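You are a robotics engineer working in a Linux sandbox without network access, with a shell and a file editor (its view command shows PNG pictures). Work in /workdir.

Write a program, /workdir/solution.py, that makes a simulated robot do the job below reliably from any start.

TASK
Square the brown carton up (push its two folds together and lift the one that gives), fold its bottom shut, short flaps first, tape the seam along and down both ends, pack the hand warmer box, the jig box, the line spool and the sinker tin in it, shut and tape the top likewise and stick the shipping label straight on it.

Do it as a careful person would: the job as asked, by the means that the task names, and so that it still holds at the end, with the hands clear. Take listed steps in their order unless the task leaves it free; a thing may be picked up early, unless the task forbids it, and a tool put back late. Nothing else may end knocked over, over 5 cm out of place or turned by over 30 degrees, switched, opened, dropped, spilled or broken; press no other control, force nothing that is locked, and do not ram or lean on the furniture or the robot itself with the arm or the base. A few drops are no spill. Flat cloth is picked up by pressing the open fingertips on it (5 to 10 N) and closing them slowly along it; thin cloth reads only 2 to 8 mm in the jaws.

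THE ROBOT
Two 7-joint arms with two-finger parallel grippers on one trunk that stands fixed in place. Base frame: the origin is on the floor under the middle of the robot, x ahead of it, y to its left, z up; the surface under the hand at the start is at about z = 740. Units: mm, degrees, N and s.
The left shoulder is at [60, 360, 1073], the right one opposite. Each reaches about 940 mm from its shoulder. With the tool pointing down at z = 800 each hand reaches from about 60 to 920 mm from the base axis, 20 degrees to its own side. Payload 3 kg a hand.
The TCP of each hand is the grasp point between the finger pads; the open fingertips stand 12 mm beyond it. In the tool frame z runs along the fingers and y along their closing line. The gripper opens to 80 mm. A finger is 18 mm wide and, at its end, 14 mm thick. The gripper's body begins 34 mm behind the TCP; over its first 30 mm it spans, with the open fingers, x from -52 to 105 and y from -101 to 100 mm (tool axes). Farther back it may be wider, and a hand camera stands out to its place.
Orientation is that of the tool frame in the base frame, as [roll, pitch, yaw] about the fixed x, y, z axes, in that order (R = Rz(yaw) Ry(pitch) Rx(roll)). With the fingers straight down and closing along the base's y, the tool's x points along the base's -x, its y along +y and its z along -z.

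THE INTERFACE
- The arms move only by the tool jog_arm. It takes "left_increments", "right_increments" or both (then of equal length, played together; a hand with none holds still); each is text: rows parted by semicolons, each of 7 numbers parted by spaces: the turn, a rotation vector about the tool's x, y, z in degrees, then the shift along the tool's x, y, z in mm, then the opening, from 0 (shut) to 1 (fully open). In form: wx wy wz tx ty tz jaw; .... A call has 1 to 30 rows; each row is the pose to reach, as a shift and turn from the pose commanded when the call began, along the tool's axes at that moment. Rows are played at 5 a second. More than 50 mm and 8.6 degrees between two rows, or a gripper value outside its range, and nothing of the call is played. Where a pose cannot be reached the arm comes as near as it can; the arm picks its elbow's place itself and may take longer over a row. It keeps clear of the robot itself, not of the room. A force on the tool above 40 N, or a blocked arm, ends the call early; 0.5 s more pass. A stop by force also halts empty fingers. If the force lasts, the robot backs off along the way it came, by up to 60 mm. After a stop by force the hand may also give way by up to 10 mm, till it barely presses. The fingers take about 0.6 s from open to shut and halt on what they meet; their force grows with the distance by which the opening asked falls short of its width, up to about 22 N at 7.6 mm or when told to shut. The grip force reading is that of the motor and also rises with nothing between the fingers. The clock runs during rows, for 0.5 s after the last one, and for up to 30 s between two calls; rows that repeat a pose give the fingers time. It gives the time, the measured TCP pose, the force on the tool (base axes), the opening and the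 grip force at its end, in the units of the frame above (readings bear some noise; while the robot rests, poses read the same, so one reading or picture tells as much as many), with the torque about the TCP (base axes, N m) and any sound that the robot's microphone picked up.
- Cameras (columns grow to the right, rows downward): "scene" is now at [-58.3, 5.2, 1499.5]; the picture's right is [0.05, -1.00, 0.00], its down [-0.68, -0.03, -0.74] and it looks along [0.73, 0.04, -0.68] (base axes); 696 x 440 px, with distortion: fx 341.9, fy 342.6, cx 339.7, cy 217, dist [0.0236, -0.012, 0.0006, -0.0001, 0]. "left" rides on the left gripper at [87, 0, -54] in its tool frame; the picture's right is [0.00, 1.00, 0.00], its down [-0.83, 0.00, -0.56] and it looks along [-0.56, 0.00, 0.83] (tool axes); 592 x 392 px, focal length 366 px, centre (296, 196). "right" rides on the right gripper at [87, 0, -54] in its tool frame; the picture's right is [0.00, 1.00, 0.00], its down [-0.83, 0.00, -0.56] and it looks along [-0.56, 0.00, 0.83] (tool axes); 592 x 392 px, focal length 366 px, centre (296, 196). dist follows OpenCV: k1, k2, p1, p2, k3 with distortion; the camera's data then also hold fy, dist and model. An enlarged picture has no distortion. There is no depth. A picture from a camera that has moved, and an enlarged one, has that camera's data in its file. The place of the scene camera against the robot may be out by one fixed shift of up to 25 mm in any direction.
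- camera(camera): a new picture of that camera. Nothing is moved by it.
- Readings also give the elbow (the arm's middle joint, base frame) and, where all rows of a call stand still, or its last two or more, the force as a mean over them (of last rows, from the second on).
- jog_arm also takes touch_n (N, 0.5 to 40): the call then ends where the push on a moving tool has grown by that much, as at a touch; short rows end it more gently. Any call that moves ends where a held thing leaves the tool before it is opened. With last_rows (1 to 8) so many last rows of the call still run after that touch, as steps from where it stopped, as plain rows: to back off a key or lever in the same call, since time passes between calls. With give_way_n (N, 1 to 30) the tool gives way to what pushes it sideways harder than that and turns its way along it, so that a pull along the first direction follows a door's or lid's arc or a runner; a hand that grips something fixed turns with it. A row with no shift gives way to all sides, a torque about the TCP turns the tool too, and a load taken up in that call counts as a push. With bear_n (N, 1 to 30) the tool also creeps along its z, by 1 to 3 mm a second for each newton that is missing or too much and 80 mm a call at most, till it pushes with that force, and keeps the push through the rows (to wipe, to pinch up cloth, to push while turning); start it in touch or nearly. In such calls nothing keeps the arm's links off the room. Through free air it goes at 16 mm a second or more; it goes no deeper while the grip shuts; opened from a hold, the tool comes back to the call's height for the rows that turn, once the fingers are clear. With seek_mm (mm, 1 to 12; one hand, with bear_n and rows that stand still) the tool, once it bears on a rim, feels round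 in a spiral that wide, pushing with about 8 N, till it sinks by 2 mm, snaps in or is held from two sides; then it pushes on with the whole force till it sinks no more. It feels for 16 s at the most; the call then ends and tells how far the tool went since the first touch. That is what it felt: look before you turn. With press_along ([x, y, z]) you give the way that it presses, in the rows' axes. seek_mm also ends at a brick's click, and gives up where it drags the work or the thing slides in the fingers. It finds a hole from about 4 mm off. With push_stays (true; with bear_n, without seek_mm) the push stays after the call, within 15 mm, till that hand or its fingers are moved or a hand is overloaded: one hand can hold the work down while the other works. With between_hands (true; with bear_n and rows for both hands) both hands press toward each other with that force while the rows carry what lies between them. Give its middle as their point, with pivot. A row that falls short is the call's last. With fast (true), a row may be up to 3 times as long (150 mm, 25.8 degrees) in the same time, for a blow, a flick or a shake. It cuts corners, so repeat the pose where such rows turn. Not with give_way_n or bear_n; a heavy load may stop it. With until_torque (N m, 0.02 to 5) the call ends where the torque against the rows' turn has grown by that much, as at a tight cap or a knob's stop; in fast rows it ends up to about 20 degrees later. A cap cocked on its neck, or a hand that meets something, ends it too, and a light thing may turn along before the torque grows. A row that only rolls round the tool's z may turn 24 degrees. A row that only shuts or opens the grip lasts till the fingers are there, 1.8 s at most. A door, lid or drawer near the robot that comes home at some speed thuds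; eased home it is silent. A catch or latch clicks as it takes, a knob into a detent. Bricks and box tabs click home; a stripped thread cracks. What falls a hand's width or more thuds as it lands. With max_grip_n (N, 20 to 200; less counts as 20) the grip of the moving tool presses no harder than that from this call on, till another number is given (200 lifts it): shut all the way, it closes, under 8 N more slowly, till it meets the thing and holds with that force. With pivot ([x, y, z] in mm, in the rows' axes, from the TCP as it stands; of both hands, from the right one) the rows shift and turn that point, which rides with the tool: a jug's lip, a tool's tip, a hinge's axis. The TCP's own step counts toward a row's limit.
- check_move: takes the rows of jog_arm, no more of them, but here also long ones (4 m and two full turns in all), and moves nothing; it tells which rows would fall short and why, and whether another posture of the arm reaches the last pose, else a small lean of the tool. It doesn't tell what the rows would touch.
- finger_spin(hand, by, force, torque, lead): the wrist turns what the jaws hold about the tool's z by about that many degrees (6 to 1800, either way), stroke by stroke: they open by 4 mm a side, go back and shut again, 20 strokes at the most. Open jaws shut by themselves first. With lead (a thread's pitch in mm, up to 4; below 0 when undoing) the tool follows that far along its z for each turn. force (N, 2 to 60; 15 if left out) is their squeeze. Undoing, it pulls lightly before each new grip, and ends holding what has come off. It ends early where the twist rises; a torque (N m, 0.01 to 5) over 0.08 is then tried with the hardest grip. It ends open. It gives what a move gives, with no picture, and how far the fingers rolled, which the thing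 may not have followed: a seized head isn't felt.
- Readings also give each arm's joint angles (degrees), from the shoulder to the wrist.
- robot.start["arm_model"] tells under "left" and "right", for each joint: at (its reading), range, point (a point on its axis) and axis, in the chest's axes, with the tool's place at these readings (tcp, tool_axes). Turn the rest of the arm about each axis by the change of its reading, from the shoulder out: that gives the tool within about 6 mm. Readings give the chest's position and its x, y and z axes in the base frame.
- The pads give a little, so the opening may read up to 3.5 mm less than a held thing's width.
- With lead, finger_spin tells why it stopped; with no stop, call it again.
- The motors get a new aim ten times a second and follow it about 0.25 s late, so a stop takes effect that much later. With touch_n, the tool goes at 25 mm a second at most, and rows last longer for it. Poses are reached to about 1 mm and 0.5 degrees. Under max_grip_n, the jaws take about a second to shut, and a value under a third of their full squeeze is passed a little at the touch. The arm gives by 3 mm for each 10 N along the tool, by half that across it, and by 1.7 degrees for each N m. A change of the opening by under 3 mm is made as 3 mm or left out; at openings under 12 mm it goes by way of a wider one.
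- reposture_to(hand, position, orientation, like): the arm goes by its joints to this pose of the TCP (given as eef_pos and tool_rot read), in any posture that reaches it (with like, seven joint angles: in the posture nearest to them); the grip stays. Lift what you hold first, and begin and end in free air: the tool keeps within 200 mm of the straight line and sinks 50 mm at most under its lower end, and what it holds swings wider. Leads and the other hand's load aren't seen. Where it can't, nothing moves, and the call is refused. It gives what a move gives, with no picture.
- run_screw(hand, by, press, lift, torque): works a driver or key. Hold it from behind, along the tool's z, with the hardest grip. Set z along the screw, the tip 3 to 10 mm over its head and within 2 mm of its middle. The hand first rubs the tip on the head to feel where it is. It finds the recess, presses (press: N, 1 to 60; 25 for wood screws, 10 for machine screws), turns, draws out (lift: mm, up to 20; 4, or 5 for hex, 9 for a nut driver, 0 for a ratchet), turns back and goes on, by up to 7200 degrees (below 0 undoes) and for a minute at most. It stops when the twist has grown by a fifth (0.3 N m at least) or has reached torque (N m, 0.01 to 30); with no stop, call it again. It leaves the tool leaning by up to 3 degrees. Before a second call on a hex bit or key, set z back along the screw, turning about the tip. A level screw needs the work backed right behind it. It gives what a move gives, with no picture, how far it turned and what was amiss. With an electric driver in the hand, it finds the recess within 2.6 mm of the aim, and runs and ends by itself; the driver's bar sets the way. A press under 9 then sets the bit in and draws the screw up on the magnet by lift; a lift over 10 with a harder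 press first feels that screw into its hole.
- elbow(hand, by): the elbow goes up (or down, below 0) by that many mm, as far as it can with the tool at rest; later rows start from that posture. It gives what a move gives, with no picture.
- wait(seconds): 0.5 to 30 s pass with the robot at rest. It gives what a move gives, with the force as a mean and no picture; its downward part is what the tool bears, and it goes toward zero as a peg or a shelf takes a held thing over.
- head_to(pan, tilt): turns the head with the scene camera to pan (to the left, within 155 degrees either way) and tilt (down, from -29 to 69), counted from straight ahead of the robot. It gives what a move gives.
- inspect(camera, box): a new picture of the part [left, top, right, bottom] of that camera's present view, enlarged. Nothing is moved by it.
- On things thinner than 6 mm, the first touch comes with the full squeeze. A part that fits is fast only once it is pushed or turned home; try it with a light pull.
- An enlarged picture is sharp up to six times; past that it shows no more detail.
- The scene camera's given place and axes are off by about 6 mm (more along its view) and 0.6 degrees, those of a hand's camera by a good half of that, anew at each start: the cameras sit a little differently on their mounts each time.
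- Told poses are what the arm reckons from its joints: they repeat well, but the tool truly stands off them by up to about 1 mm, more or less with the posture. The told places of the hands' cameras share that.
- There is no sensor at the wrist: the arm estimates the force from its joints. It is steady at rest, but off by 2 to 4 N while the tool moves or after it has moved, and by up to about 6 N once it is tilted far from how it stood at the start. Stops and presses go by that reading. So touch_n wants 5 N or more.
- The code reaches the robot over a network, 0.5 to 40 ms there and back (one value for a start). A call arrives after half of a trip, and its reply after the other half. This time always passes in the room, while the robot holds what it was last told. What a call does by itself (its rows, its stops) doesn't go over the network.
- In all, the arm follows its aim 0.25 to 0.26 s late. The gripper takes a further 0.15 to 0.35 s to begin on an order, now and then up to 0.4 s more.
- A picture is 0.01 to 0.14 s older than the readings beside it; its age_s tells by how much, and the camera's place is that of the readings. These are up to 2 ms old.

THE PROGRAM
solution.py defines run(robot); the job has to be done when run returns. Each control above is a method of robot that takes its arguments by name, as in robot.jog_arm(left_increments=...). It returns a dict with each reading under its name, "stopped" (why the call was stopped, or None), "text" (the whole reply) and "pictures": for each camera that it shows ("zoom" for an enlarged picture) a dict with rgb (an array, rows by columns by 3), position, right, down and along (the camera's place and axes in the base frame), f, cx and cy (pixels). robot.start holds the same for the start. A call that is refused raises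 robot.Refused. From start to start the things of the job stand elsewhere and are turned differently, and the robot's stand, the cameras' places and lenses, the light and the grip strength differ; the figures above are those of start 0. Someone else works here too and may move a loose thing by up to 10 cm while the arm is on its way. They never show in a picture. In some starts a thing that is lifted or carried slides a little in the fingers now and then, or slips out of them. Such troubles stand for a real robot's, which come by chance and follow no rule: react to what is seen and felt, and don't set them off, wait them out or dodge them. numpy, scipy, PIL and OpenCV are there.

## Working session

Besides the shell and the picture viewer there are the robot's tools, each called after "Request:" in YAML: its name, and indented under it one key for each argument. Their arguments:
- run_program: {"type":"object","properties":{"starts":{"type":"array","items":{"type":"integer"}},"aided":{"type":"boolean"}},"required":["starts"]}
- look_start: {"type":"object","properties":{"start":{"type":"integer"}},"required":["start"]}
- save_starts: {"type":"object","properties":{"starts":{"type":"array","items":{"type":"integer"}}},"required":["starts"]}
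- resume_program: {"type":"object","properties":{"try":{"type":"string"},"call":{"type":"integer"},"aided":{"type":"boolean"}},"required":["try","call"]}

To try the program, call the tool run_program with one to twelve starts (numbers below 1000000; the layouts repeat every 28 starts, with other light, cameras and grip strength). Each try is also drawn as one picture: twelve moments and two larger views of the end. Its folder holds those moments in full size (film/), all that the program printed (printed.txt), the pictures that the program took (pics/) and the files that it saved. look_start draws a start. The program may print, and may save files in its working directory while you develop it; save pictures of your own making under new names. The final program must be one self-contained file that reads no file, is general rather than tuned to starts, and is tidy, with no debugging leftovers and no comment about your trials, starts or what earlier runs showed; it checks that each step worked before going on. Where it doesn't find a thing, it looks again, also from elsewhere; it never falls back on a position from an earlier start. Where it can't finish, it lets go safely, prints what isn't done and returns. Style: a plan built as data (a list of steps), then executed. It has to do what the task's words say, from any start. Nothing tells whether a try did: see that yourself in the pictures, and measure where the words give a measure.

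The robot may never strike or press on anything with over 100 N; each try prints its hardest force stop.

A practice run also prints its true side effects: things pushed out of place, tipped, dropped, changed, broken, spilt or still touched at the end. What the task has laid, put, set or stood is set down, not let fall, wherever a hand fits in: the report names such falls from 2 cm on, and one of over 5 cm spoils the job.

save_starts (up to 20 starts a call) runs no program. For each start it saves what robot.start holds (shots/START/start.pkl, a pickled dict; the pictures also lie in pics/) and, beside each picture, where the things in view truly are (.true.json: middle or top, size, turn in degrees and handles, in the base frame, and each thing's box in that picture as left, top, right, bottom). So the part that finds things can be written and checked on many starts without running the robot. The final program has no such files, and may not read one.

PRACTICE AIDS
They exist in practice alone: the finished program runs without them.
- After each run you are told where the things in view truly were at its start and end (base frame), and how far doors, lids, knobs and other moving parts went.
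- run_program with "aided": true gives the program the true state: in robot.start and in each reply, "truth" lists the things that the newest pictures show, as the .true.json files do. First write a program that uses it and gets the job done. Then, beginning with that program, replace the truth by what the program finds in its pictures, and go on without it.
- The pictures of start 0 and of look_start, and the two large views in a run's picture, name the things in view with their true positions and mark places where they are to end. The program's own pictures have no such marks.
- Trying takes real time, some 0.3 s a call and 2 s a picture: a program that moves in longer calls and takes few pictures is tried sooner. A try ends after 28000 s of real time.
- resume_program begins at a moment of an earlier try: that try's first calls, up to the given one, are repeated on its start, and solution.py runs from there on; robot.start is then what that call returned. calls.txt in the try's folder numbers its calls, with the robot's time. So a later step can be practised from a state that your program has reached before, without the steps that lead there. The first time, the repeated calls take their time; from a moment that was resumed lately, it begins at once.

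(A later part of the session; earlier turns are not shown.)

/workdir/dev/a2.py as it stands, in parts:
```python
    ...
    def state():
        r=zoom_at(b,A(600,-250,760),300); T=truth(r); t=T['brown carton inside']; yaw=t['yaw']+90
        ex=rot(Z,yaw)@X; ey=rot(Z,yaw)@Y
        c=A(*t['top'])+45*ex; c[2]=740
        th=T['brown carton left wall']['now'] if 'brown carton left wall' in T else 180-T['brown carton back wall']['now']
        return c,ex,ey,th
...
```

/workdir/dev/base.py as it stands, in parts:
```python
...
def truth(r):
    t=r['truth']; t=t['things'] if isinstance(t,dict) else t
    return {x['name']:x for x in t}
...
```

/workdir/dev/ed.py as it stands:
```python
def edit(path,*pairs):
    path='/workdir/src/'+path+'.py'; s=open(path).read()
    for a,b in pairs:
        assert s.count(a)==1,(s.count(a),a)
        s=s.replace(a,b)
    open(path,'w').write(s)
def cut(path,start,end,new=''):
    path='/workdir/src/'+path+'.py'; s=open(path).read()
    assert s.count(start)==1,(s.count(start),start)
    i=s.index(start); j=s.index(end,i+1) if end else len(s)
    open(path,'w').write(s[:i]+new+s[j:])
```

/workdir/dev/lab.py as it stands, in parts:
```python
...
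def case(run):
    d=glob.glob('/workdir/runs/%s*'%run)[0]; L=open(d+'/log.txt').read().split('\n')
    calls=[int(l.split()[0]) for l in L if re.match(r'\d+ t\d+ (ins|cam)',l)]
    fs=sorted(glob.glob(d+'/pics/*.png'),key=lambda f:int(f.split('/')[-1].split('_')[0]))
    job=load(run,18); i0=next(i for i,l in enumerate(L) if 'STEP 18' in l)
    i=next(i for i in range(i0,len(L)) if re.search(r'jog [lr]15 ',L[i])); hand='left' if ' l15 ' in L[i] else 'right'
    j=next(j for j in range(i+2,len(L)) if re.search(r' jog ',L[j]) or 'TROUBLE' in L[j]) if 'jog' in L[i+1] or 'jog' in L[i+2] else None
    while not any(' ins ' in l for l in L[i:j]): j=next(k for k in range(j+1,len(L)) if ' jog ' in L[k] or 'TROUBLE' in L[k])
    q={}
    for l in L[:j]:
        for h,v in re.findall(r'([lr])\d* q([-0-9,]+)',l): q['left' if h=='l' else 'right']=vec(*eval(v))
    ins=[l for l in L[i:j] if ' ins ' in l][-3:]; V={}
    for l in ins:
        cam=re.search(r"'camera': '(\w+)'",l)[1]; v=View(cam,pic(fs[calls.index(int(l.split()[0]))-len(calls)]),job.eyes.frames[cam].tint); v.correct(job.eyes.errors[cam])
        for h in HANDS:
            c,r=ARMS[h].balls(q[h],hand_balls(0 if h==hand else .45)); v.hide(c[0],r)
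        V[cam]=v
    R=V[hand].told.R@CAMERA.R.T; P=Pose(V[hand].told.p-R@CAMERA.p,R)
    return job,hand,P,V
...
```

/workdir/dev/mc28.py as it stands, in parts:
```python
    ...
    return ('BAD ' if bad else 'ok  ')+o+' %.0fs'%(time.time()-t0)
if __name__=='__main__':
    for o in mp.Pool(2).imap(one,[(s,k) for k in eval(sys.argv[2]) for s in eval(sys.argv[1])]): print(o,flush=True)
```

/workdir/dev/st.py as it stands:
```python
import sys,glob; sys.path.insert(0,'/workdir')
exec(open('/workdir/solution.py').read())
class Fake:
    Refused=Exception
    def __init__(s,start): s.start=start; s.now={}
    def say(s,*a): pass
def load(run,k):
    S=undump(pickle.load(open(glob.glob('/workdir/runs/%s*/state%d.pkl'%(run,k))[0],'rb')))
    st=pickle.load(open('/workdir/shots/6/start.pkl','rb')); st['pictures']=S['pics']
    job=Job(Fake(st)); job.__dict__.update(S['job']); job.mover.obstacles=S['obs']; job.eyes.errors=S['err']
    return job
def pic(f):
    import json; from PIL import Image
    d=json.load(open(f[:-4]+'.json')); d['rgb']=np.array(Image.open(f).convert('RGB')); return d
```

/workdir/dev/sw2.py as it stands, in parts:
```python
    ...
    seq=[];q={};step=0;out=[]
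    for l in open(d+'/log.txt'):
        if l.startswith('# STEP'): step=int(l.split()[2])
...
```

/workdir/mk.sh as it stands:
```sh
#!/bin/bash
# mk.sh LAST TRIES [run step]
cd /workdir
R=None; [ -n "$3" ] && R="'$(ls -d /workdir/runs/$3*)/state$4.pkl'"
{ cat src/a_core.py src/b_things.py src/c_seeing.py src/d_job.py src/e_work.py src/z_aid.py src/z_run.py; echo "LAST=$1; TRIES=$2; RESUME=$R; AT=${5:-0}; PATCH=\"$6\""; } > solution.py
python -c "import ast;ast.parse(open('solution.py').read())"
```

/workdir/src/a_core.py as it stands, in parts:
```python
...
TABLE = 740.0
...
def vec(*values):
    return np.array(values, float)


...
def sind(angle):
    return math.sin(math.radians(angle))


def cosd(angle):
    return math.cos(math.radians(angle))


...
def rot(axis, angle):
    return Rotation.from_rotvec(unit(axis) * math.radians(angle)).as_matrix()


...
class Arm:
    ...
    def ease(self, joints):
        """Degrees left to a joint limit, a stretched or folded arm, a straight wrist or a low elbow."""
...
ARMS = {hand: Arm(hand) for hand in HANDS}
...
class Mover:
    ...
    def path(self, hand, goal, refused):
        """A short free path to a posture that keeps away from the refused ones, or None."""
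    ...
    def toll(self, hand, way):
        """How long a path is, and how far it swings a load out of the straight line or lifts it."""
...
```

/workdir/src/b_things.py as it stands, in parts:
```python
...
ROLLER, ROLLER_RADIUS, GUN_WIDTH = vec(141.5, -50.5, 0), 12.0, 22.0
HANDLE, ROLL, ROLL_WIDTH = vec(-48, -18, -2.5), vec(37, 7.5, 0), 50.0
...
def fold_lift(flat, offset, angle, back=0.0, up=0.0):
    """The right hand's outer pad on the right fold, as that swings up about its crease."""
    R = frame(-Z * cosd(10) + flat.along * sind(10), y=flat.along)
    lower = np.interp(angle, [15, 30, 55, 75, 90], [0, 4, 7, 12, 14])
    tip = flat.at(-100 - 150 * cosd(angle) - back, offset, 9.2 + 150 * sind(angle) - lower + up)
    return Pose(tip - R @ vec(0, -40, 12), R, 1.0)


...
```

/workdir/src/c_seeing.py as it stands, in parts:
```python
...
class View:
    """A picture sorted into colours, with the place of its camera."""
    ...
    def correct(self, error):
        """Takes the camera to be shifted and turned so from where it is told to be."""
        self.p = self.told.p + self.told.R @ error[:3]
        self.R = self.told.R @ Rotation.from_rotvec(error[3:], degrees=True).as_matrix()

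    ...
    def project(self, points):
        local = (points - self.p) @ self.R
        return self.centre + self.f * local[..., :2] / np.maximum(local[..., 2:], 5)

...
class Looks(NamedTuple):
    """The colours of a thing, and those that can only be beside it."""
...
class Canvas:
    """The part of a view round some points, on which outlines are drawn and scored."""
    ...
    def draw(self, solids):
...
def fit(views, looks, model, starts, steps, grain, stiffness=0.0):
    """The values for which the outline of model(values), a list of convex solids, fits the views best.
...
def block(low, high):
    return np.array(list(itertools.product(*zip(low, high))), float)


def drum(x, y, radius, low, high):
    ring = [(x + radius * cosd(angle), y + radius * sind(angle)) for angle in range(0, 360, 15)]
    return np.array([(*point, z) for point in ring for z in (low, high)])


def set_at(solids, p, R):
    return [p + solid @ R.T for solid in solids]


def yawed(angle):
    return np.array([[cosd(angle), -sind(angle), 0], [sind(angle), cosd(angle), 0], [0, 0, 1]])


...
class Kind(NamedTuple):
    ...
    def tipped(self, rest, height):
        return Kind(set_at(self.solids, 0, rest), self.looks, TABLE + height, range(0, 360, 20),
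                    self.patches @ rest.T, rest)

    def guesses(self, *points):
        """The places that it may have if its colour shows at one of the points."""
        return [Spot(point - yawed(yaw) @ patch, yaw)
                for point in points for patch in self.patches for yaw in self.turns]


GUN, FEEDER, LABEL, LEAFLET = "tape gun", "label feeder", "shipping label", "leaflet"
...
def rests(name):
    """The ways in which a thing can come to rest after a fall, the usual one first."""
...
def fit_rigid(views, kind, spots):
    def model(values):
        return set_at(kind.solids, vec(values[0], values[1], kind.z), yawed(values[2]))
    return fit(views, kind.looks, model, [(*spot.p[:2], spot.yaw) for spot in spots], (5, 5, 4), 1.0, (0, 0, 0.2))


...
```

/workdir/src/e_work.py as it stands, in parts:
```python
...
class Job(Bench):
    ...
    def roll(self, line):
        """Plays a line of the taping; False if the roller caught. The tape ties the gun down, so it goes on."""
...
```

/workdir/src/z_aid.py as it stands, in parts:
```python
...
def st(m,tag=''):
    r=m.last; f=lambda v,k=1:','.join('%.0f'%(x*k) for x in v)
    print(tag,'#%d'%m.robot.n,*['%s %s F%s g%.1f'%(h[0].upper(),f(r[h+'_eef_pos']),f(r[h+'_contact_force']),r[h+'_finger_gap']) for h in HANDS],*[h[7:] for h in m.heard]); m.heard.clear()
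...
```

```bash
cd /workdir; python - <<'E'
import sys; sys.path.insert(0,'dev')
from ed import edit,cut
edit('a_core',
("""        stray = np.hypot(np.maximum(aside - 20, 0), np.maximum(load[:, 2] - line[:, 2].max(), 0))
        return length + 5 * (stray.max() + stray.mean()) - 10 * min(ARMS[hand].ease(way[1:-1]).min(initial=5), 5)
""","""        stray = np.hypot(2.5 * np.maximum(aside - 20, 0), np.maximum(load[:, 2] - line[:, 2].max(), 0))
        return length + 4 * (stray.max() + stray.mean())
"""),
("""        toll, places = self.toll(hand, way), np.arange(len(way))
        for _ in range(150 * (len(way) - 2)):
""","""        toll, places, ease = self.toll(hand, way), np.arange(len(way)), ARMS[hand].ease
        for _ in range(200 * (len(way) - 2)):
"""),
("""            if self.toll(hand, bent) < toll - 3 and all(map(free, bent, bent[1:])):
""","""            if (self.toll(hand, bent) < toll - 3 and (ease(bent) >= np.minimum(ease(way), 12)).all()
                    and all(map(free, bent, bent[1:]))):
"""))
E
./mk.sh 99 8; OMP_NUM_THREADS=1 python dev/sw2.py 085_start58 085_start60 085_start63 085_start66 085_start64| cut -c1-100
```

```text
58 6 x718..822 y-527..-219 z1023 n5 e24 -> x718..778 y-527..-219 z1023 n6 e24 0.7s [ -68   21  105  
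58 6 x303..800 y-538..126 z1226 n5 e31 -> x495..778 y-538..126 z1091 n7 e31 2.9s [ -4  -5 -85 -12 17
58 17 x722..893 y-540..-230 z1085 n5 e21 -> x722..780 y-540..-230 z975 n7 e13 1.2s [ -65   28  100  
58 17 x439..800 y-525..150 z1049 n5 e12 -> x505..781 y-525..121 z993 n8 e29 1.9s [ -2 -19 -86 -14 18
60 6 x700..817 y-573..-214 z1027 n5 e15 -> x723..817 y-573..-214 z1027 n6 e23 0.6s [ -57   11  101  
60 6 x521..907 y-570..147 z1253 n6 e18 -> x467..820 y-570..123 z1120 n10 e30 3.6s [ -5   7 -90 -32 1
60 17 x779..821 y-579..-538 z898 n1 e30 -> x779..821 y-579..-538 z898 n2 e30 0.1s [-19  -1  28   5 -
60 17 x807..820 y-577..-516 z904 n2 e17 -> x807..820 y-577..-549 z904 n2 e17 0.1s [ 39 -14 -55  21  
60 17 x807..842 y-575..-408 z942 n3 e25 -> x825..842 y-575..-408 z942 n3 e25 0.1s [ -30   -5   55   
63 6 x674..745 y-695..-217 z1341 n5 e23 -> x701..744 y-609..-217 z1058 n7 e15 1.9s [-159  107  200  
63 6 x419..837 y-615..137 z1055 n6 e29 -> x496..721 y-615..130 z1120 n8 e24 3.5s [ -85   12   -8    
63 17 x663..801 y-698..-218 z1436 n5 e21 -> x686..738 y-605..-218 z1016 n7 e21 1.8s [-154  115  192 
63 17 x480..775 y-606..187 z1019 n5 e28 -> x523..724 y-606..168 z990 n8 e26 1.4s [ -87   -2   -6    
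66 6 x654..770 y-644..-223 z1414 n5 e13 -> x665..702 y-535..-223 z1032 n8 e22 2.4s [-161  111  198  
66 6 x493..759 y-535..189 z1096 n6 e13 -> x458..695 y-535..149 z1049 n11 e30 5.6s [  5 -16 -94   6 1
66 17 x659..767 y-644..-239 z1404 n6 e24 -> x656..700 y-533..-239 z992 n8 e24 1.5s [-158  111  190  
66 17 x327..722 y-533..187 z1027 n6 e30 -> x472..694 y-533..135 z1032 n9 e26 4.1s [  4 -28 -93   9 1
64 6 x612..677 y-724..-210 z1330 n5 e24 -> x659..682 y-646..-210 z1031 n8 e14 2.0s [-154  111  199  
64 6 x489..720 y-645..140 z1329 n5 e18 -> x463..671 y-645..136 z1105 n8 e14 3.3s [-16 -14 -84   2 18
64 17 x637..770 y-725..-198 z1433 n6 e9 -> x641..680 y-643..-227 z975 n8 e23 2.9s [-151  117  191   
64 17 x454..700 y-649..139 z1028 n5 e16 -> x438..679 y-649..136 z1056 n9 e15 3.1s [-16 -26 -84   0 1
```

```bash
cd /workdir; cat > dev/lean.py <<'E'
import sys,re,time; sys.path.insert(0,'/workdir/dev')
exec(open('/workdir/dev/st.py').read())
job=load('085_start60',17)
d='/workdir/runs/085_start60/pics/'
views=[]
for f in ('623_right.png','625_right.png'):
    v=View('right',pic(d+f),job.eyes.frames['right'].tint); v.correct(job.eyes.errors['right']); views.append(v)
kind=rests(GUN)[0]
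pts=[vec(925,-452,790),vec(905,-425,790)]
for a,z,h in ((90,6.6,46),(-90,21,63)):
  for lean in (-40,-25,0,25,40):
    k=kind.tipped(rot(X,a+lean)@rot(Z,z),h); 
    low=min(s[:,2].min() for s in k.solids)
    k=k._replace(z=TABLE+h*cosd(lean)+22*abs(sind(lean)))
    f=fit_rigid(views,k,k.guesses(*pts)); print(a,lean,round(k.z),round(low),f.values.round(),'%.0f/%.2f/%.2f'%f[1:])
print(job.mover.obstacles[LEAFLET])
E
python dev/lean.py
```

```text
90 -40 789 -45 [ 929. -442.  113.] 14623/0.87/0.01
90 -25 791 -48 [ 929. -432.  115.] 14855/0.85/0.02
90 0 786 -46 [ 917. -443.  136.] 15299/0.88/0.02
90 25 791 -46 [ 916. -450.  155.] 13588/0.83/0.01
90 40 789 -42 [ 925. -384.  261.] 11544/0.82/0.03
-90 -40 802 -73 [ 920. -381.  104.] 14646/0.78/0.02
-90 -25 806 -78 [ 919. -379.   91.] 14766/0.76/0.03
-90 0 803 -75 [ 921. -384.   75.] 14729/0.72/0.04
-90 25 806 -78 [ 941. -452.  287.] 16609/0.76/0.03
-90 40 802 -73 [ 915. -384.  244.] 13698/0.78/0.04
[Box(centre=array([1094.69430319, -332.4570819 ,  925.4135171 ]), R=array([[ 0.95630476,  0.        ,  0.2923717 ],
       [ 0.        ,  1.        ,  0.        ],
       [-0.2923717 ,  0.        ,  0.95630476]]), half=array([ 25.        , 218.24974342, 200.        ]))]
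```

```bash
cd /workdir; cat > dev/lean.py <<'E'
import sys,re,time; sys.path.insert(0,'/workdir/dev')
exec(open('/workdir/dev/st.py').read())
job=load('085_start60',17)
d='/workdir/runs/085_start60/pics/'
views=[];ims=[]
for f in ('623_right.png','625_right.png'):
    v=View('right',pic(d+f),job.eyes.frames['right'].tint); v.correct(job.eyes.errors['right']); views.append(v)
pts=[vec(925,-452,790),vec(905,-425,790)]
for bes in (("table",),("table","white")):
  for n,k in enumerate(rests(GUN)):
    k=k._replace(looks=k.looks._replace(beside=bes))
    f=fit_rigid(views,k,k.guesses(*pts)); print(n,round(k.z),f.values.round(),'%.0f/%.2f/%.2f'%f[1:])
    if len(bes)==2 and n<2:
        row=[]
        for v in views:
            im=np.uint8(np.clip(v.rgb*255,0,255)).copy()
            for s in set_at(k.solids,vec(*f.values[:2],k.z),yawed(f.values[2])): cv2.polylines(im,[cv2.convexHull(np.int32(v.project(s)))],True,(255,0,0),1)
            row.append(im)
        ims.append(np.hstack(row))
cv2.imwrite('pics/m.png',np.vstack(ims)[...,::-1])
E
python dev/lean.py
```

```text
0 769 [ 928. -365.  242.] 12233/0.79/0.07
1 786 [ 917. -443.  136.] 15299/0.88/0.02
2 803 [ 921. -384.   75.] 14729/0.72/0.04
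3 768 [ 933. -403.  121.] 15911/0.77/0.02
0 769 [ 960. -423.   95.] 15108/0.83/0.01
1 786 [ 917. -443.  136.] 15272/0.88/0.02
2 803 [ 919. -395.  284.] 14262/0.77/0.06
3 768 [ 932. -403.  121.] 15899/0.77/0.02
```

View /workdir/pics/m.png

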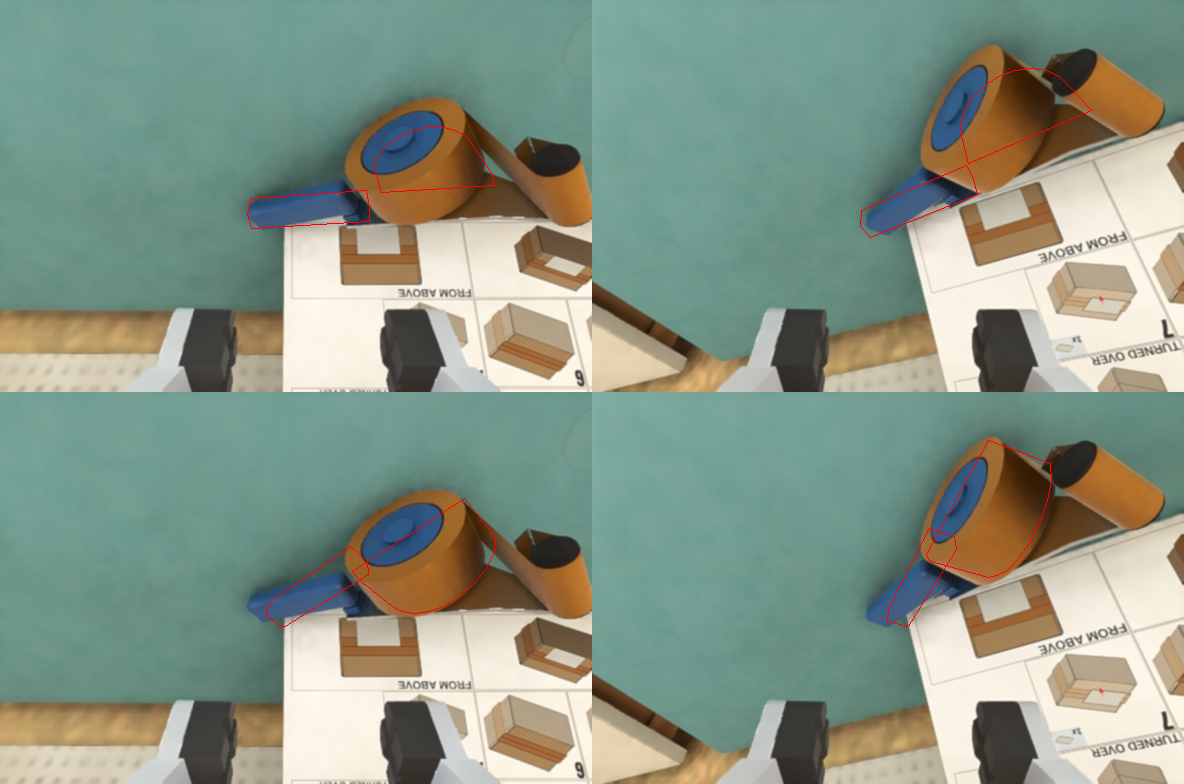

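```bash
cd /workdir; cat > dev/lean.py <<'E'
import sys,re,time; sys.path.insert(0,'/workdir/dev')
exec(open('/workdir/dev/st.py').read())
FULL=[block((-153, -28.5, -16), (-24, -8, 11)), drum(37,7.5,55,-24,24), drum(*ROLLER[:2],13,-24,24)]
LK=Looks(("blue","amber","orange"),("table","white"))
def free_fit(views,kind,v):
    def model(w): return set_at(FULL,vec(*w[:3]),yawed(w[3])@rot(Y,w[4]+1e-9)@rot(X,w[5]+1e-9)@kind.rest)
    return fit(views,LK,model,[(v[0],v[1],kind.z,v[2],0,r) for r in (0,-30,30)],(5,5,5,4,4,6),1.0),model
def test(run,calls,pt,show=True):
    job=load(run,17); d=glob.glob('/workdir/runs/%s*'%run)[0]
    cs=[int(l.split()[0]) for l in open(d+'/log.txt') if re.match(r'\d+ t\d+ (ins|cam)',l)]
    fs=sorted(glob.glob(d+'/pics/*.png'),key=lambda f:int(f.split('/')[-1].split('_')[0]))
    views=[]
    for c in calls:
        v=View('right',pic(fs[cs.index(c)-len(cs)]),job.eyes.frames['right'].tint); v.correct(job.eyes.errors['right']); views.append(v)
    best=None
    for n,k in enumerate(rests(GUN)):
        k=k._replace(solids=set_at(FULL,0,k.rest),looks=LK); t=time.time()
        f=fit_rigid(views,k,k.guesses(pt)); g,model=free_fit(views,k,f.values)
        print(n,round(k.z),f.values.round(),'%.0f/%.2f/%.2f'%f[1:],'|',g.values.round(),'%.0f/%.2f/%.2f'%g[1:],'%.1fs'%(time.time()-t))
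        if not best or g.score>best[0]: best=(g.score,model(g.values))
    row=[]
    for v in views:
        im=np.uint8(np.clip(v.rgb*255,0,255)).copy()
        for s in best[1]: cv2.polylines(im,[cv2.convexHull(np.int32(v.project(s)))],True,(255,0,0),1)
        row.append(im)
    return np.hstack(row)
if __name__=='__main__':
    ims=[test('085_start60',(572,574),vec(925,-440,790)),test('085_start60',(520,522),vec(790,-520,790))]
    cv2.imwrite('pics/m.png',cv2.resize(np.vstack(ims)[...,::-1],None,fx=.7,fy=.7))
E
awk '/^[0-9]/{n=$1} n>=514&&n<=526' runs/085_start60/log.txt | grep cam | cut -c1-40
```

```text
514 t0 ins {'camera': 'left', 'box': [11
515 t0 ins {'camera': 'right', 'box': [1
516 t0 ins {'camera': 'scene', 'box': [2
517 t0 ins {'camera': 'scene', 'box': [2
520 t0 cam {'camera': 'right'} |  | take
523 t0 cam {'camera': 'right'} |  | take
```

```bash
cd /workdir; sed -i 's/(520,522)/(520,523)/' dev/lean.py; python dev/lean.py
```

```text
0 769 [ 943. -440.  104.] 26331/0.84/0.02 | [ 927. -440.  794.  113.  -13.    4.] 21205/0.79/0.06 0.4s
1 786 [ 927. -439.  128.] 17274/0.80/0.08 | [ 932. -432.  781.  132.    1.   36.] 19420/0.80/0.06 0.4s
2 803 [ 913. -384.  283.] 21353/0.77/0.07 | [ 895. -394.  823.  304.   17.   -9.] 27150/0.77/0.05 0.5s
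3 768 [ 936. -370.  265.] 26693/0.82/0.03 | [ 916. -376.  800.  273.   12.   -7.] 26820/0.77/0.04 0.5s
0 769 [ 789. -556.   85.] 27281/0.86/0.00 | [ 789. -556.  770.   85.    1.   -1.] 27751/0.86/0.00 0.5s
1 786 [ 787. -556.  100.] 17544/0.78/0.10 | [ 792. -555.  763.  106.    5.   23.] 22716/0.82/0.08 0.5s
2 803 [ 773. -550.   85.] 13430/0.73/0.13 | [ 789. -556.  770.   64.    0.   89.] 27829/0.86/0.00 0.5s
3 768 [ 789. -555.  105.] 18756/0.80/0.08 | [ 790. -554.  765.  104.    1.   -8.] 20050/0.82/0.07 0.5s
```

View /workdir/pics/m.png

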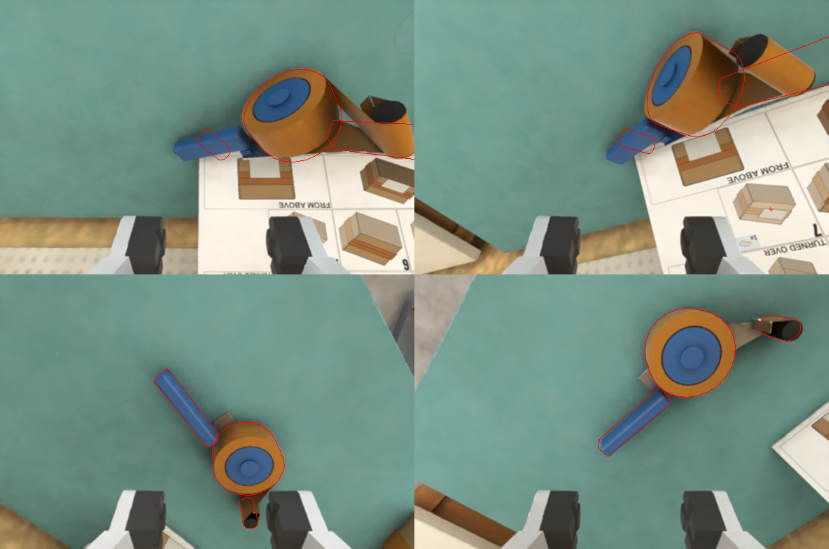

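```bash
cd /workdir; cp -r src dev/src_v2; python - <<'E'
import sys; sys.path.insert(0,'dev')
from ed import edit,cut
edit('c_seeing',
('''    """The colours of a thing, and those that can only be beside it."""
    own: tuple
    beside: tuple = ("table",)
''','''    """The colours of a thing, and those that can only be beside it; its first solid may have its own."""
    own: tuple
    beside: tuple = ("table",)
    first: "Looks" = None
'''),
('''    def __init__(self, view, looks, points, border, grain):
        self.view = view
''','''    def __init__(self, view, looks, parts, points, border, grain):
        self.view, self.parts = view, parts
'''),
("interpolation=cv2.INTER_AREA) for colours in looks)","interpolation=cv2.INTER_AREA) for colours in looks[:2])"),
('''    def draw(self, solids):
''','''    def draw(self, solids):
        solids = solids[self.parts]
'''),
('''    starts = [vec(*start) for start in starts]
''','''    starts = [vec(*start) for start in starts]
    layers = [(looks.first, slice(1)), (looks, slice(1, None))] if looks.first else [(looks, slice(None))]
'''),
("        canvases = [Canvas(view, looks, points, 30 * coarseness, grain * coarseness) for view in views]\n",
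 "        canvases = [Canvas(view, *layer, points, 30 * coarseness, grain * coarseness)\n                    for view in views for layer in layers]\n"),
('''        roll = drum(37, 7.5, 55, -24, 24)
        kind = kind._replace(solids=[kind.solids[0], roll[roll[:, 1] > 10]], looks=Looks(("blue", "amber", "orange")),
                             patches=vec((37, 20, 0), (0, 0, 0), (-94, -18, 0)))
''','''        handle = Looks(("blue",), ("table", "white", "card"))
        kind = kind._replace(solids=[kind.solids[0], drum(*ROLL[:2], 55, -24, 24), drum(*ROLLER[:2], 13, -24, 24)],
                             looks=Looks(("blue", "amber", "orange"), ("table", "white"), handle),
                             patches=vec((37, 20, 0), (0, 0, 0), (-94, -18, 0)))
'''),
('''def fit_kind(views''','''def fit_loose(views, kind, values):
    """Lets a fitted thing also tilt and rise, as one does that has landed on or against another."""
    def tilt(values):
        return rot(Y, values[4]) @ rot(X, values[5])

    def model(values):
        return set_at(kind.solids, vec(*values[:2], values[3]), yawed(values[2]) @ tilt(values))
    starts = [(*values, kind.z, 0, roll) for roll in (0, -30, 30)]
    found = fit(views, kind.looks, model, starts, (5, 5, 4, 5, 4, 6), 1.0)
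    return found, kind.tipped(tilt(found.values), found.values[3] - TABLE)


def fit_kind(views'''),
('''                    self.patches @ rest.T, rest)
''','''                    self.patches @ rest.T, rest @ self.rest)
'''))
E
./mk.sh 99 8; cat > dev/lean.py <<'E'
import sys,re,time; sys.path.insert(0,'/workdir/dev')
exec(open('/workdir/dev/st.py').read())
for d in sorted(glob.glob('/workdir/runs/0[5-8]*')):
    if not os.path.exists(d+'/log.txt') or not os.path.exists(d+'/printed.txt'): continue
    if not re.search(r'rests (\S+/\S+ ){4}',open(d+'/printed.txt').read()): continue
    L=open(d+'/log.txt').read().split('\n')
    cs=[int(l.split()[0]) for l in L if re.match(r'\d+ t\d+ (ins|cam)',l)]
    fs=sorted(glob.glob(d+'/pics/*.png'),key=lambda f:int(f.split('/')[-1].split('_')[0]))
    sts=glob.glob(d+'/state*.pkl')
    if not sts: continue
    job=load(d.split('/')[-1],max(int(re.search(r'state(\d+)',s)[1]) for s in sts))
    armed=False;cams=[];truth=None
    for l in L:
        if 'TROUBLE' in l and 'right hand' in l and 'left the tool' in l: armed=True;cams=[]
        if l.startswith('# MOVED blue'): truth=vec(*map(float,l.split()[-4:]))
        if armed and re.match(r"\d+ t0 cam",l): cams.append((int(l.split()[0]),re.search("'(left|right|scene)'",l)[1]))
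        if armed and l.startswith('# SEEN tape gun') and len(cams)>=2:
            armed=False; views=[]
            for c,h in cams[-2:]:
                v=View(h,pic(fs[cs.index(c)-len(cs)]),job.eyes.frames[h].tint); v.correct(job.eyes.errors[h]); views.append(v)
            job.spots.pop(GUN,None); job.tipped.pop(GUN,None)
            pts=job.patches(GUN,views)[:5]; t=time.time()
            if not pts: print(d[-11:],'none'); continue
            kinds=rests(GUN); fits=[fit_rigid(views,k,k.guesses(*pts)) for k in kinds]
            loose=[fit_loose(views,k,f.values) for k,f in zip(kinds,fits)]
            b=int(np.argmax([f.score for f in fits])); g,kk=max(loose,key=lambda p:p[0].score)
            print(d[-11:],truth.astype(int),'rigid',b,fits[b].values.round().astype(int),*['%.0f'%(f.score/100) for f in fits],'%.2f/%.2f'%fits[b][2:],'| loose',g.values[:4].round().astype(int),kk.rest[2].round(2),'%.0f/%.2f/%.2f'%(g.score/100,*g[2:]))
E
OMP_NUM_THREADS=1 python dev/lean.py
```

```text
/067_start4 [ 885 -475  769  103] rigid 0 [ 886 -476  104] 246 130 113 162 0.84/0.00 | loose [ 886 -475  103  769] [-0.02  0.01  1.  ] 255/0.84/0.00
/069_start4 [ 760 -491  767   94] rigid 3 [ 761 -492   94] 27 58 -43 95 0.37/0.01 | loose [ 764 -490  100  762] [ 0.04  0.12 -0.99] 113/0.36/0.00
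/070_start4 [ 791 -515  769   65] rigid 0 [ 790 -515   65] 268 158 102 175 0.85/0.00 | loose [ 790 -515   64  770] [-0.03 -0.01  1.  ] 274/0.85/0.00
074_start13 [ 713 -563  769    9] rigid 0 [ 713 -562    9] 279 146 76 177 0.86/0.00 | loose [ 713 -562    9  769] [-0.03  0.04  1.  ] 290/0.87/0.00
/074_start9 [ 698 -614  786   38] rigid 1 [ 702 -613   38] 74 185 43 92 0.75/0.09 | loose [ 700 -614   34  794] [0.1  0.99 0.14] 199/0.78/0.05
/075_start9 [ 710 -516  769  119] rigid 0 [ 709 -514  119] 245 146 81 171 0.86/0.00 | loose [ 709 -514  113  770] [0.04 0.05 1.  ] 247/0.86/0.00
/076_start9 [ 837 -364  769   95] rigid 0 [ 837 -361   94] 266 178 136 190 0.85/0.00 | loose [ 835 -362   94  775] [ 0.03 -0.05  1.  ] 258/0.86/0.00
/076_start9 [ 710 -407  769   96] rigid 0 [ 709 -404   96] 263 174 130 183 0.85/0.00 | loose [ 708 -405   90  774] [ 0.01 -0.02  1.  ] 261/0.85/0.00
/077_start3 [ 775 -563  769  -10] rigid 0 [ 775 -559  -10] 263 156 54 156 0.82/0.00 | loose [ 776 -558  -16  770] [-0.04  0.02  1.  ] 276/0.83/0.00
078_start23 [ 645 -608  769   21] rigid 0 [ 645 -607   21] 261 141 84 167 0.83/0.01 | loose [ 645 -607   21  770] [-0.04  0.02  1.  ] 274/0.83/0.01
078_start23 [ 690 -589  769   21] rigid 0 [ 689 -589   21] 263 140 83 165 0.83/0.01 | loose [ 689 -589    0  771] [-0.03  0.02  1.  ] 275/0.83/0.01
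078_start27 [ 776 -501  769    3] rigid 0 [ 777 -499    4] 271 155 65 185 0.84/0.03 | loose [ 778 -499    4  768] [-0.04  0.05  1.  ] 286/0.85/0.02
080_start30 [ 819 -578  769  102] rigid 0 [ 821 -579  103] 237 128 112 155 0.81/0.00 | loose [ 821 -579  102  770] [-0.02  0.01  1.  ] 248/0.81/0.00
080_start30 [ 769 -452  769   63] rigid 0 [ 769 -452   63] 256 150 95 165 0.83/0.00 | loose [ 768 -451   56  772] [-0.05 -0.03  1.  ] 264/0.83/0.00
080_start33 [ 788 -691  769   -5] rigid 0 [ 788 -688   -5] 263 151 53 173 0.83/0.01 | loose [ 790 -688  -12  766] [-0.04  0.03  1.  ] 281/0.84/0.00
080_start33 [ 785 -693  769   -6] rigid 0 [ 785 -691   -5] 262 150 52 171 0.83/0.01 | loose [ 788 -691   -5  766] [-0.04  0.03  1.  ] 278/0.84/0.00
081_start34 [ 740 -521  769   10] rigid 0 [ 740 -519   11] 280 153 79 177 0.85/0.00 | loose [ 739 -518  -10  773] [-0.03  0.06  1.  ] 289/0.85/0.00
081_start34 [ 743 -447  767  112] rigid 3 [ 745 -445  111] 46 65 7 95 0.37/0.01 | loose [ 745 -444  111  766] [ 0.06  0.11 -0.99] 106/0.36/0.01
081_start41 [ 839 -431  767  172] rigid 3 [ 840 -430  172] 42 12 -7 67 0.36/0.04 | loose [ 842 -425  169  756] [-0.15  0.86 -0.48] 80/0.43/0.07
081_start41 [ 703 -567  769   -9] rigid 0 [ 706 -566   -9] 285 171 68 192 0.86/0.00 | loose [ 706 -566  -15  770] [-0.02  0.02  1.  ] 290/0.86/0.00
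081_start44 [ 910 -366  769   95] rigid 0 [ 911 -366   94] 258 173 130 179 0.82/0.00 | loose [ 910 -366   94  773] [-0.01  0.    1.  ] 257/0.82/0.00
081_start45 [ 680 -550  767  125] rigid 3 [ 680 -552  124] 40 42 5 83 0.39/0.04 | loose [ 685 -550  130  759] [ 0.04  0.55 -0.84] 108/0.37/0.04
085_start59 [ 791 -583  769    0] rigid 0 [ 793 -580    1] 278 166 71 192 0.85/0.01 | loose [ 794 -579    1  768] [-0.03  0.06  1.  ] 291/0.86/0.01
085_start59 [ 792 -555  769    0] rigid 0 [ 793 -549   -1] 273 164 69 191 0.84/0.02 | loose [ 793 -549   -5  772] [-0.05  0.41  0.91] 287/0.85/0.01
085_start60 [ 790 -557  769   85] rigid 0 [ 789 -556   85] 273 172 133 183 0.87/0.00 | loose [ 789 -556   64  770] [-0.01 -0.01  1.  ] 279/0.86/0.00
085_start60 [ 925 -452  789  126] rigid 0 [ 943 -441  104] 261 170 164 166 0.84/0.02 | loose [ 935 -444  103  783] [-0.02  0.12  0.99] 250/0.82/0.03
```

```bash
cd /workdir; python - <<'E'
s=open('dev/lean.py').read()
s=s.replace("""        if armed and l.startswith('# SEEN""","""        if armed and re.match(r"\\d+ t0 ins {'camera': 'scene",l): sc=(int(l.split()[0]),'scene')
        if armed and l.startswith('# SEEN""").replace("for c,h in cams[-2:]:","for c,h in cams[-2:]+[sc]:")
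s=s.replace("pts=job.patches(GUN,views)[:5]","pts=job.patches(GUN,views)[:5]; pts=[p for p in pts if math.dist(p[:2],truth[:2])<200]")
s=s.replace("    L=open(","    if not re.search(sys.argv[1],d): continue\n    L=open(")
open('dev/lean.py','w').write(s)
E
OMP_NUM_THREADS=1 python dev/lean.py "069|074_start9|081|085"
cp src/c_seeing.py dev/c_full.py; python - <<'E'
s=open('/workdir/solution.py').read()
s=s.replace("drum(*ROLL[:2], 55, -24, 24), drum(*ROLLER[:2], 13, -24, 24)]","(lambda r:r[r[:,1]>10])(drum(*ROLL[:2], 55, -24, 24))]")
open('/workdir/solution.py','w').write(s)
E
echo half; OMP_NUM_THREADS=1 python dev/lean.py "069|074_start9|081|085"
```

```text
/069_start4 [ 760 -491  767   94] rigid 3 [ 760 -491   94] 58 88 -73 151 0.40/0.01 | loose [ 763 -491   95  762] [ 0.07  0.1  -0.99] 169/0.40/0.00
/074_start9 [ 698 -614  786   38] rigid 1 [ 703 -614   37] 69 233 -9 112 0.70/0.14 | loose [ 702 -614   32  788] [0.12 0.98 0.13] 247/0.72/0.12
081_start34 [ 740 -521  769   10] rigid 0 [ 740 -519   11] 408 212 101 272 0.85/0.00 | loose [ 740 -519   11  770] [-0.03  0.06  1.  ] 418/0.85/0.00
081_start34 [ 743 -447  767  112] rigid 3 [ 745 -445  111] 54 69 -53 137 0.37/0.01 | loose [ 746 -444  119  765] [ 0.08  0.08 -0.99] 147/0.36/0.01
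081_start41 [ 839 -431  767  172] rigid 3 [ 840 -430  172] 78 25 14 131 0.42/0.03 | loose [ 841 -430  172  763] [ 0.06  0.02 -1.  ] 144/0.42/0.03
081_start41 [ 703 -567  769   -9] rigid 0 [ 705 -566   -9] 412 236 99 283 0.86/0.00 | loose [ 705 -566  330  769] [-0.02  0.03  1.  ] 421/0.86/0.00
081_start44 [ 910 -366  769   95] rigid 0 [ 910 -365   94] 367 214 147 252 0.82/0.00 | loose [ 911 -366   95  769] [0.01 0.05 1.  ] 371/0.82/0.00
081_start45 [ 680 -550  767  125] rigid 3 [ 680 -551  124] 60 32 -39 130 0.39/0.03 | loose [ 682 -550  131  761] [ 0.07  0.08 -0.99] 147/0.40/0.02
085_start59 [ 791 -583  769    0] rigid 0 [ 792 -580    1] 408 224 103 288 0.85/0.01 | loose [ 793 -580    1  768] [-0.03  0.06  1.  ] 420/0.86/0.01
085_start59 [ 792 -555  769    0] rigid 0 [ 792 -550   -1] 401 222 105 287 0.85/0.02 | loose [ 793 -550   -1  768] [-0.03  0.06  1.  ] 414/0.85/0.02
085_start60 [ 790 -557  769   85] rigid 0 [ 789 -556   85] 400 220 150 270 0.87/0.00 | loose [ 789 -556   64  768] [-0.01  0.02  1.  ] 406/0.86/0.00
085_start60 [ 925 -452  789  126] rigid 0 [ 943 -444  104] 294 225 160 194 0.76/0.06 | loose [ 925 -449  125  787] [ 0.37 -0.93  0.01] 267/0.83/0.01
half
/069_start4 [ 760 -491  767   94] rigid 3 [ 760 -490   94] 46 71 -38 139 0.57/0.00 | loose [ 762 -491   95  763] [ 0.07  0.09 -0.99] 149/0.58/0.00
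/074_start9 [ 698 -614  786   38] rigid 1 [ 699 -612   40] 57 239 1 152 0.90/0.01 | loose [ 700 -613   38  785] [0.12 0.99 0.06] 241/0.90/0.01
081_start34 [ 740 -521  769   10] rigid 0 [ 742 -524    8] 236 133 94 172 0.92/0.00 | loose [ 741 -523   21  779] [ 0.28 -0.96 -0.08] 262/0.88/0.02
081_start34 [ 743 -447  767  112] rigid 3 [ 744 -445  112] 31 62 -35 133 0.58/0.00 | loose [ 745 -445  113  765] [ 0.09  0.05 -0.99] 140/0.58/0.00
081_start41 [ 839 -431  767  172] rigid 3 [ 839 -433  174] 44 20 13 126 0.65/0.05 | loose [ 838 -433  174  768] [ 0.1   0.03 -1.  ] 134/0.65/0.05
081_start41 [ 703 -567  769   -9] rigid 0 [ 705 -571  348] 219 137 89 157 0.94/0.00 | loose [ 705 -569    0  780] [ 0.3  -0.95  0.04] 255/0.87/0.03
081_start44 [ 910 -366  769   95] rigid 0 [ 919 -365   90] 233 141 107 190 0.88/0.00 | loose [ 906 -371  110  784] [ 0.32 -0.95 -0.08] 247/0.90/0.00
081_start45 [ 680 -550  767  125] rigid 3 [ 677 -551  125] 27 47 -26 136 0.64/0.00 | loose [ 678 -551  147  765] [ 0.1  -0.03 -0.99] 144/0.64/0.00
085_start59 [ 791 -583  769    0] rigid 0 [ 793 -585   -2] 238 137 101 165 0.92/0.00 | loose [ 794 -585   10  779] [ 0.29 -0.96 -0.06] 267/0.89/0.02
085_start59 [ 792 -555  769    0] rigid 0 [ 792 -554   -4] 234 135 107 161 0.92/0.00 | loose [ 793 -555    8  778] [ 0.29 -0.96 -0.04] 263/0.89/0.02
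085_start60 [ 790 -557  769   85] rigid 0 [ 795 -555   81] 238 151 111 184 0.93/0.00 | loose [ 791 -557   96  778] [ 0.27 -0.96 -0.04] 263/0.93/0.01
085_start60 [ 925 -452  789  126] rigid 1 [ 917 -442  133] 181 191 75 164 0.81/0.04 | loose [ 922 -442  125  786] [0.07 0.99 0.16] 201/0.82/0.03
```

```bash
cd /workdir && ls && wc -l src/* && cat mk.sh fin.sh && diff <(cat dev/src_v2/c_seeing.py) src/c_seeing.py | head -200
```

```text
dev
fin.sh
ksearch.py
lay.py
mk.sh
mont.py
pics
runs
shots
solution.py
src
start0
tab.py
util.py
   635 src/a_core.py
   538 src/b_things.py
   397 src/c_seeing.py
   260 src/d_job.py
   848 src/e_work.py
    11 src/f_run.py
    51 src/z_aid.py
    76 src/z_run.py
  2816 total
#!/bin/bash
# mk.sh LAST TRIES [run step]
cd /workdir
R=None; [ -n "$3" ] && R="'$(ls -d /workdir/runs/$3*)/state$4.pkl'"
{ cat src/a_core.py src/b_things.py src/c_seeing.py src/d_job.py src/e_work.py src/z_aid.py src/z_run.py; echo "LAST=$1; TRIES=$2; RESUME=$R; AT=${5:-0}; PATCH=\"$6\""; } > solution.py
python -c "import ast;ast.parse(open('solution.py').read())"
#!/bin/bash
cd /workdir
cat src/a_core.py src/b_things.py src/c_seeing.py src/d_job.py src/e_work.py src/f_run.py | grep -v "^ *if DEV:" > solution.py
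python -c "import ast;ast.parse(open('solution.py').read())"
94c94
<     """The colours of a thing, and those that can only be beside it."""
---
>     """The colours of a thing, and those that can only be beside it; its first solid may have its own."""
96a97
>     first: "Looks" = None
102,103c103,104
<     def __init__(self, view, looks, points, border, grain):
<         self.view = view
---
>     def __init__(self, view, looks, parts, points, border, grain):
>         self.view, self.parts = view, parts
113c114
<                        tuple(size.tolist()), interpolation=cv2.INTER_AREA) for colours in looks)
---
>                        tuple(size.tolist()), interpolation=cv2.INTER_AREA) for colours in looks[:2])
116a118
>         solids = solids[self.parts]
144a147
>     layers = [(looks.first, slice(1)), (looks, slice(1, None))] if looks.first else [(looks, slice(None))]
147c150,151
<         canvases = [Canvas(view, looks, points, 30 * coarseness, grain * coarseness) for view in views]
---
>         canvases = [Canvas(view, *layer, points, 30 * coarseness, grain * coarseness)
>                     for view in views for layer in layers]
236c240
<                     self.patches @ rest.T, rest)
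---
>                     self.patches @ rest.T, rest @ self.rest)
260,261c264,266
<         roll = drum(37, 7.5, 55, -24, 24)
<         kind = kind._replace(solids=[kind.solids[0], roll[roll[:, 1] > 10]], looks=Looks(("blue", "amber", "orange")),
---
>         handle = Looks(("blue",), ("table", "white", "card"))
>         kind = kind._replace(solids=[kind.solids[0], drum(*ROLL[:2], 55, -24, 24), drum(*ROLLER[:2], 13, -24, 24)],
>                              looks=Looks(("blue", "amber", "orange"), ("table", "white"), handle),
274a280,291
> 
> 
> def fit_loose(views, kind, values):
>     """Lets a fitted thing also tilt and rise, as one does that has landed on or against another."""
>     def tilt(values):
>         return rot(Y, values[4]) @ rot(X, values[5])
> 
>     def model(values):
>         return set_at(kind.solids, vec(*values[:2], values[3]), yawed(values[2]) @ tilt(values))
>     starts = [(*values, kind.z, 0, roll) for roll in (0, -30, 30)]
>     found = fit(views, kind.looks, model, starts, (5, 5, 4, 5, 4, 6), 1.0)
>     return found, kind.tipped(tilt(found.values), found.values[3] - TABLE)
```

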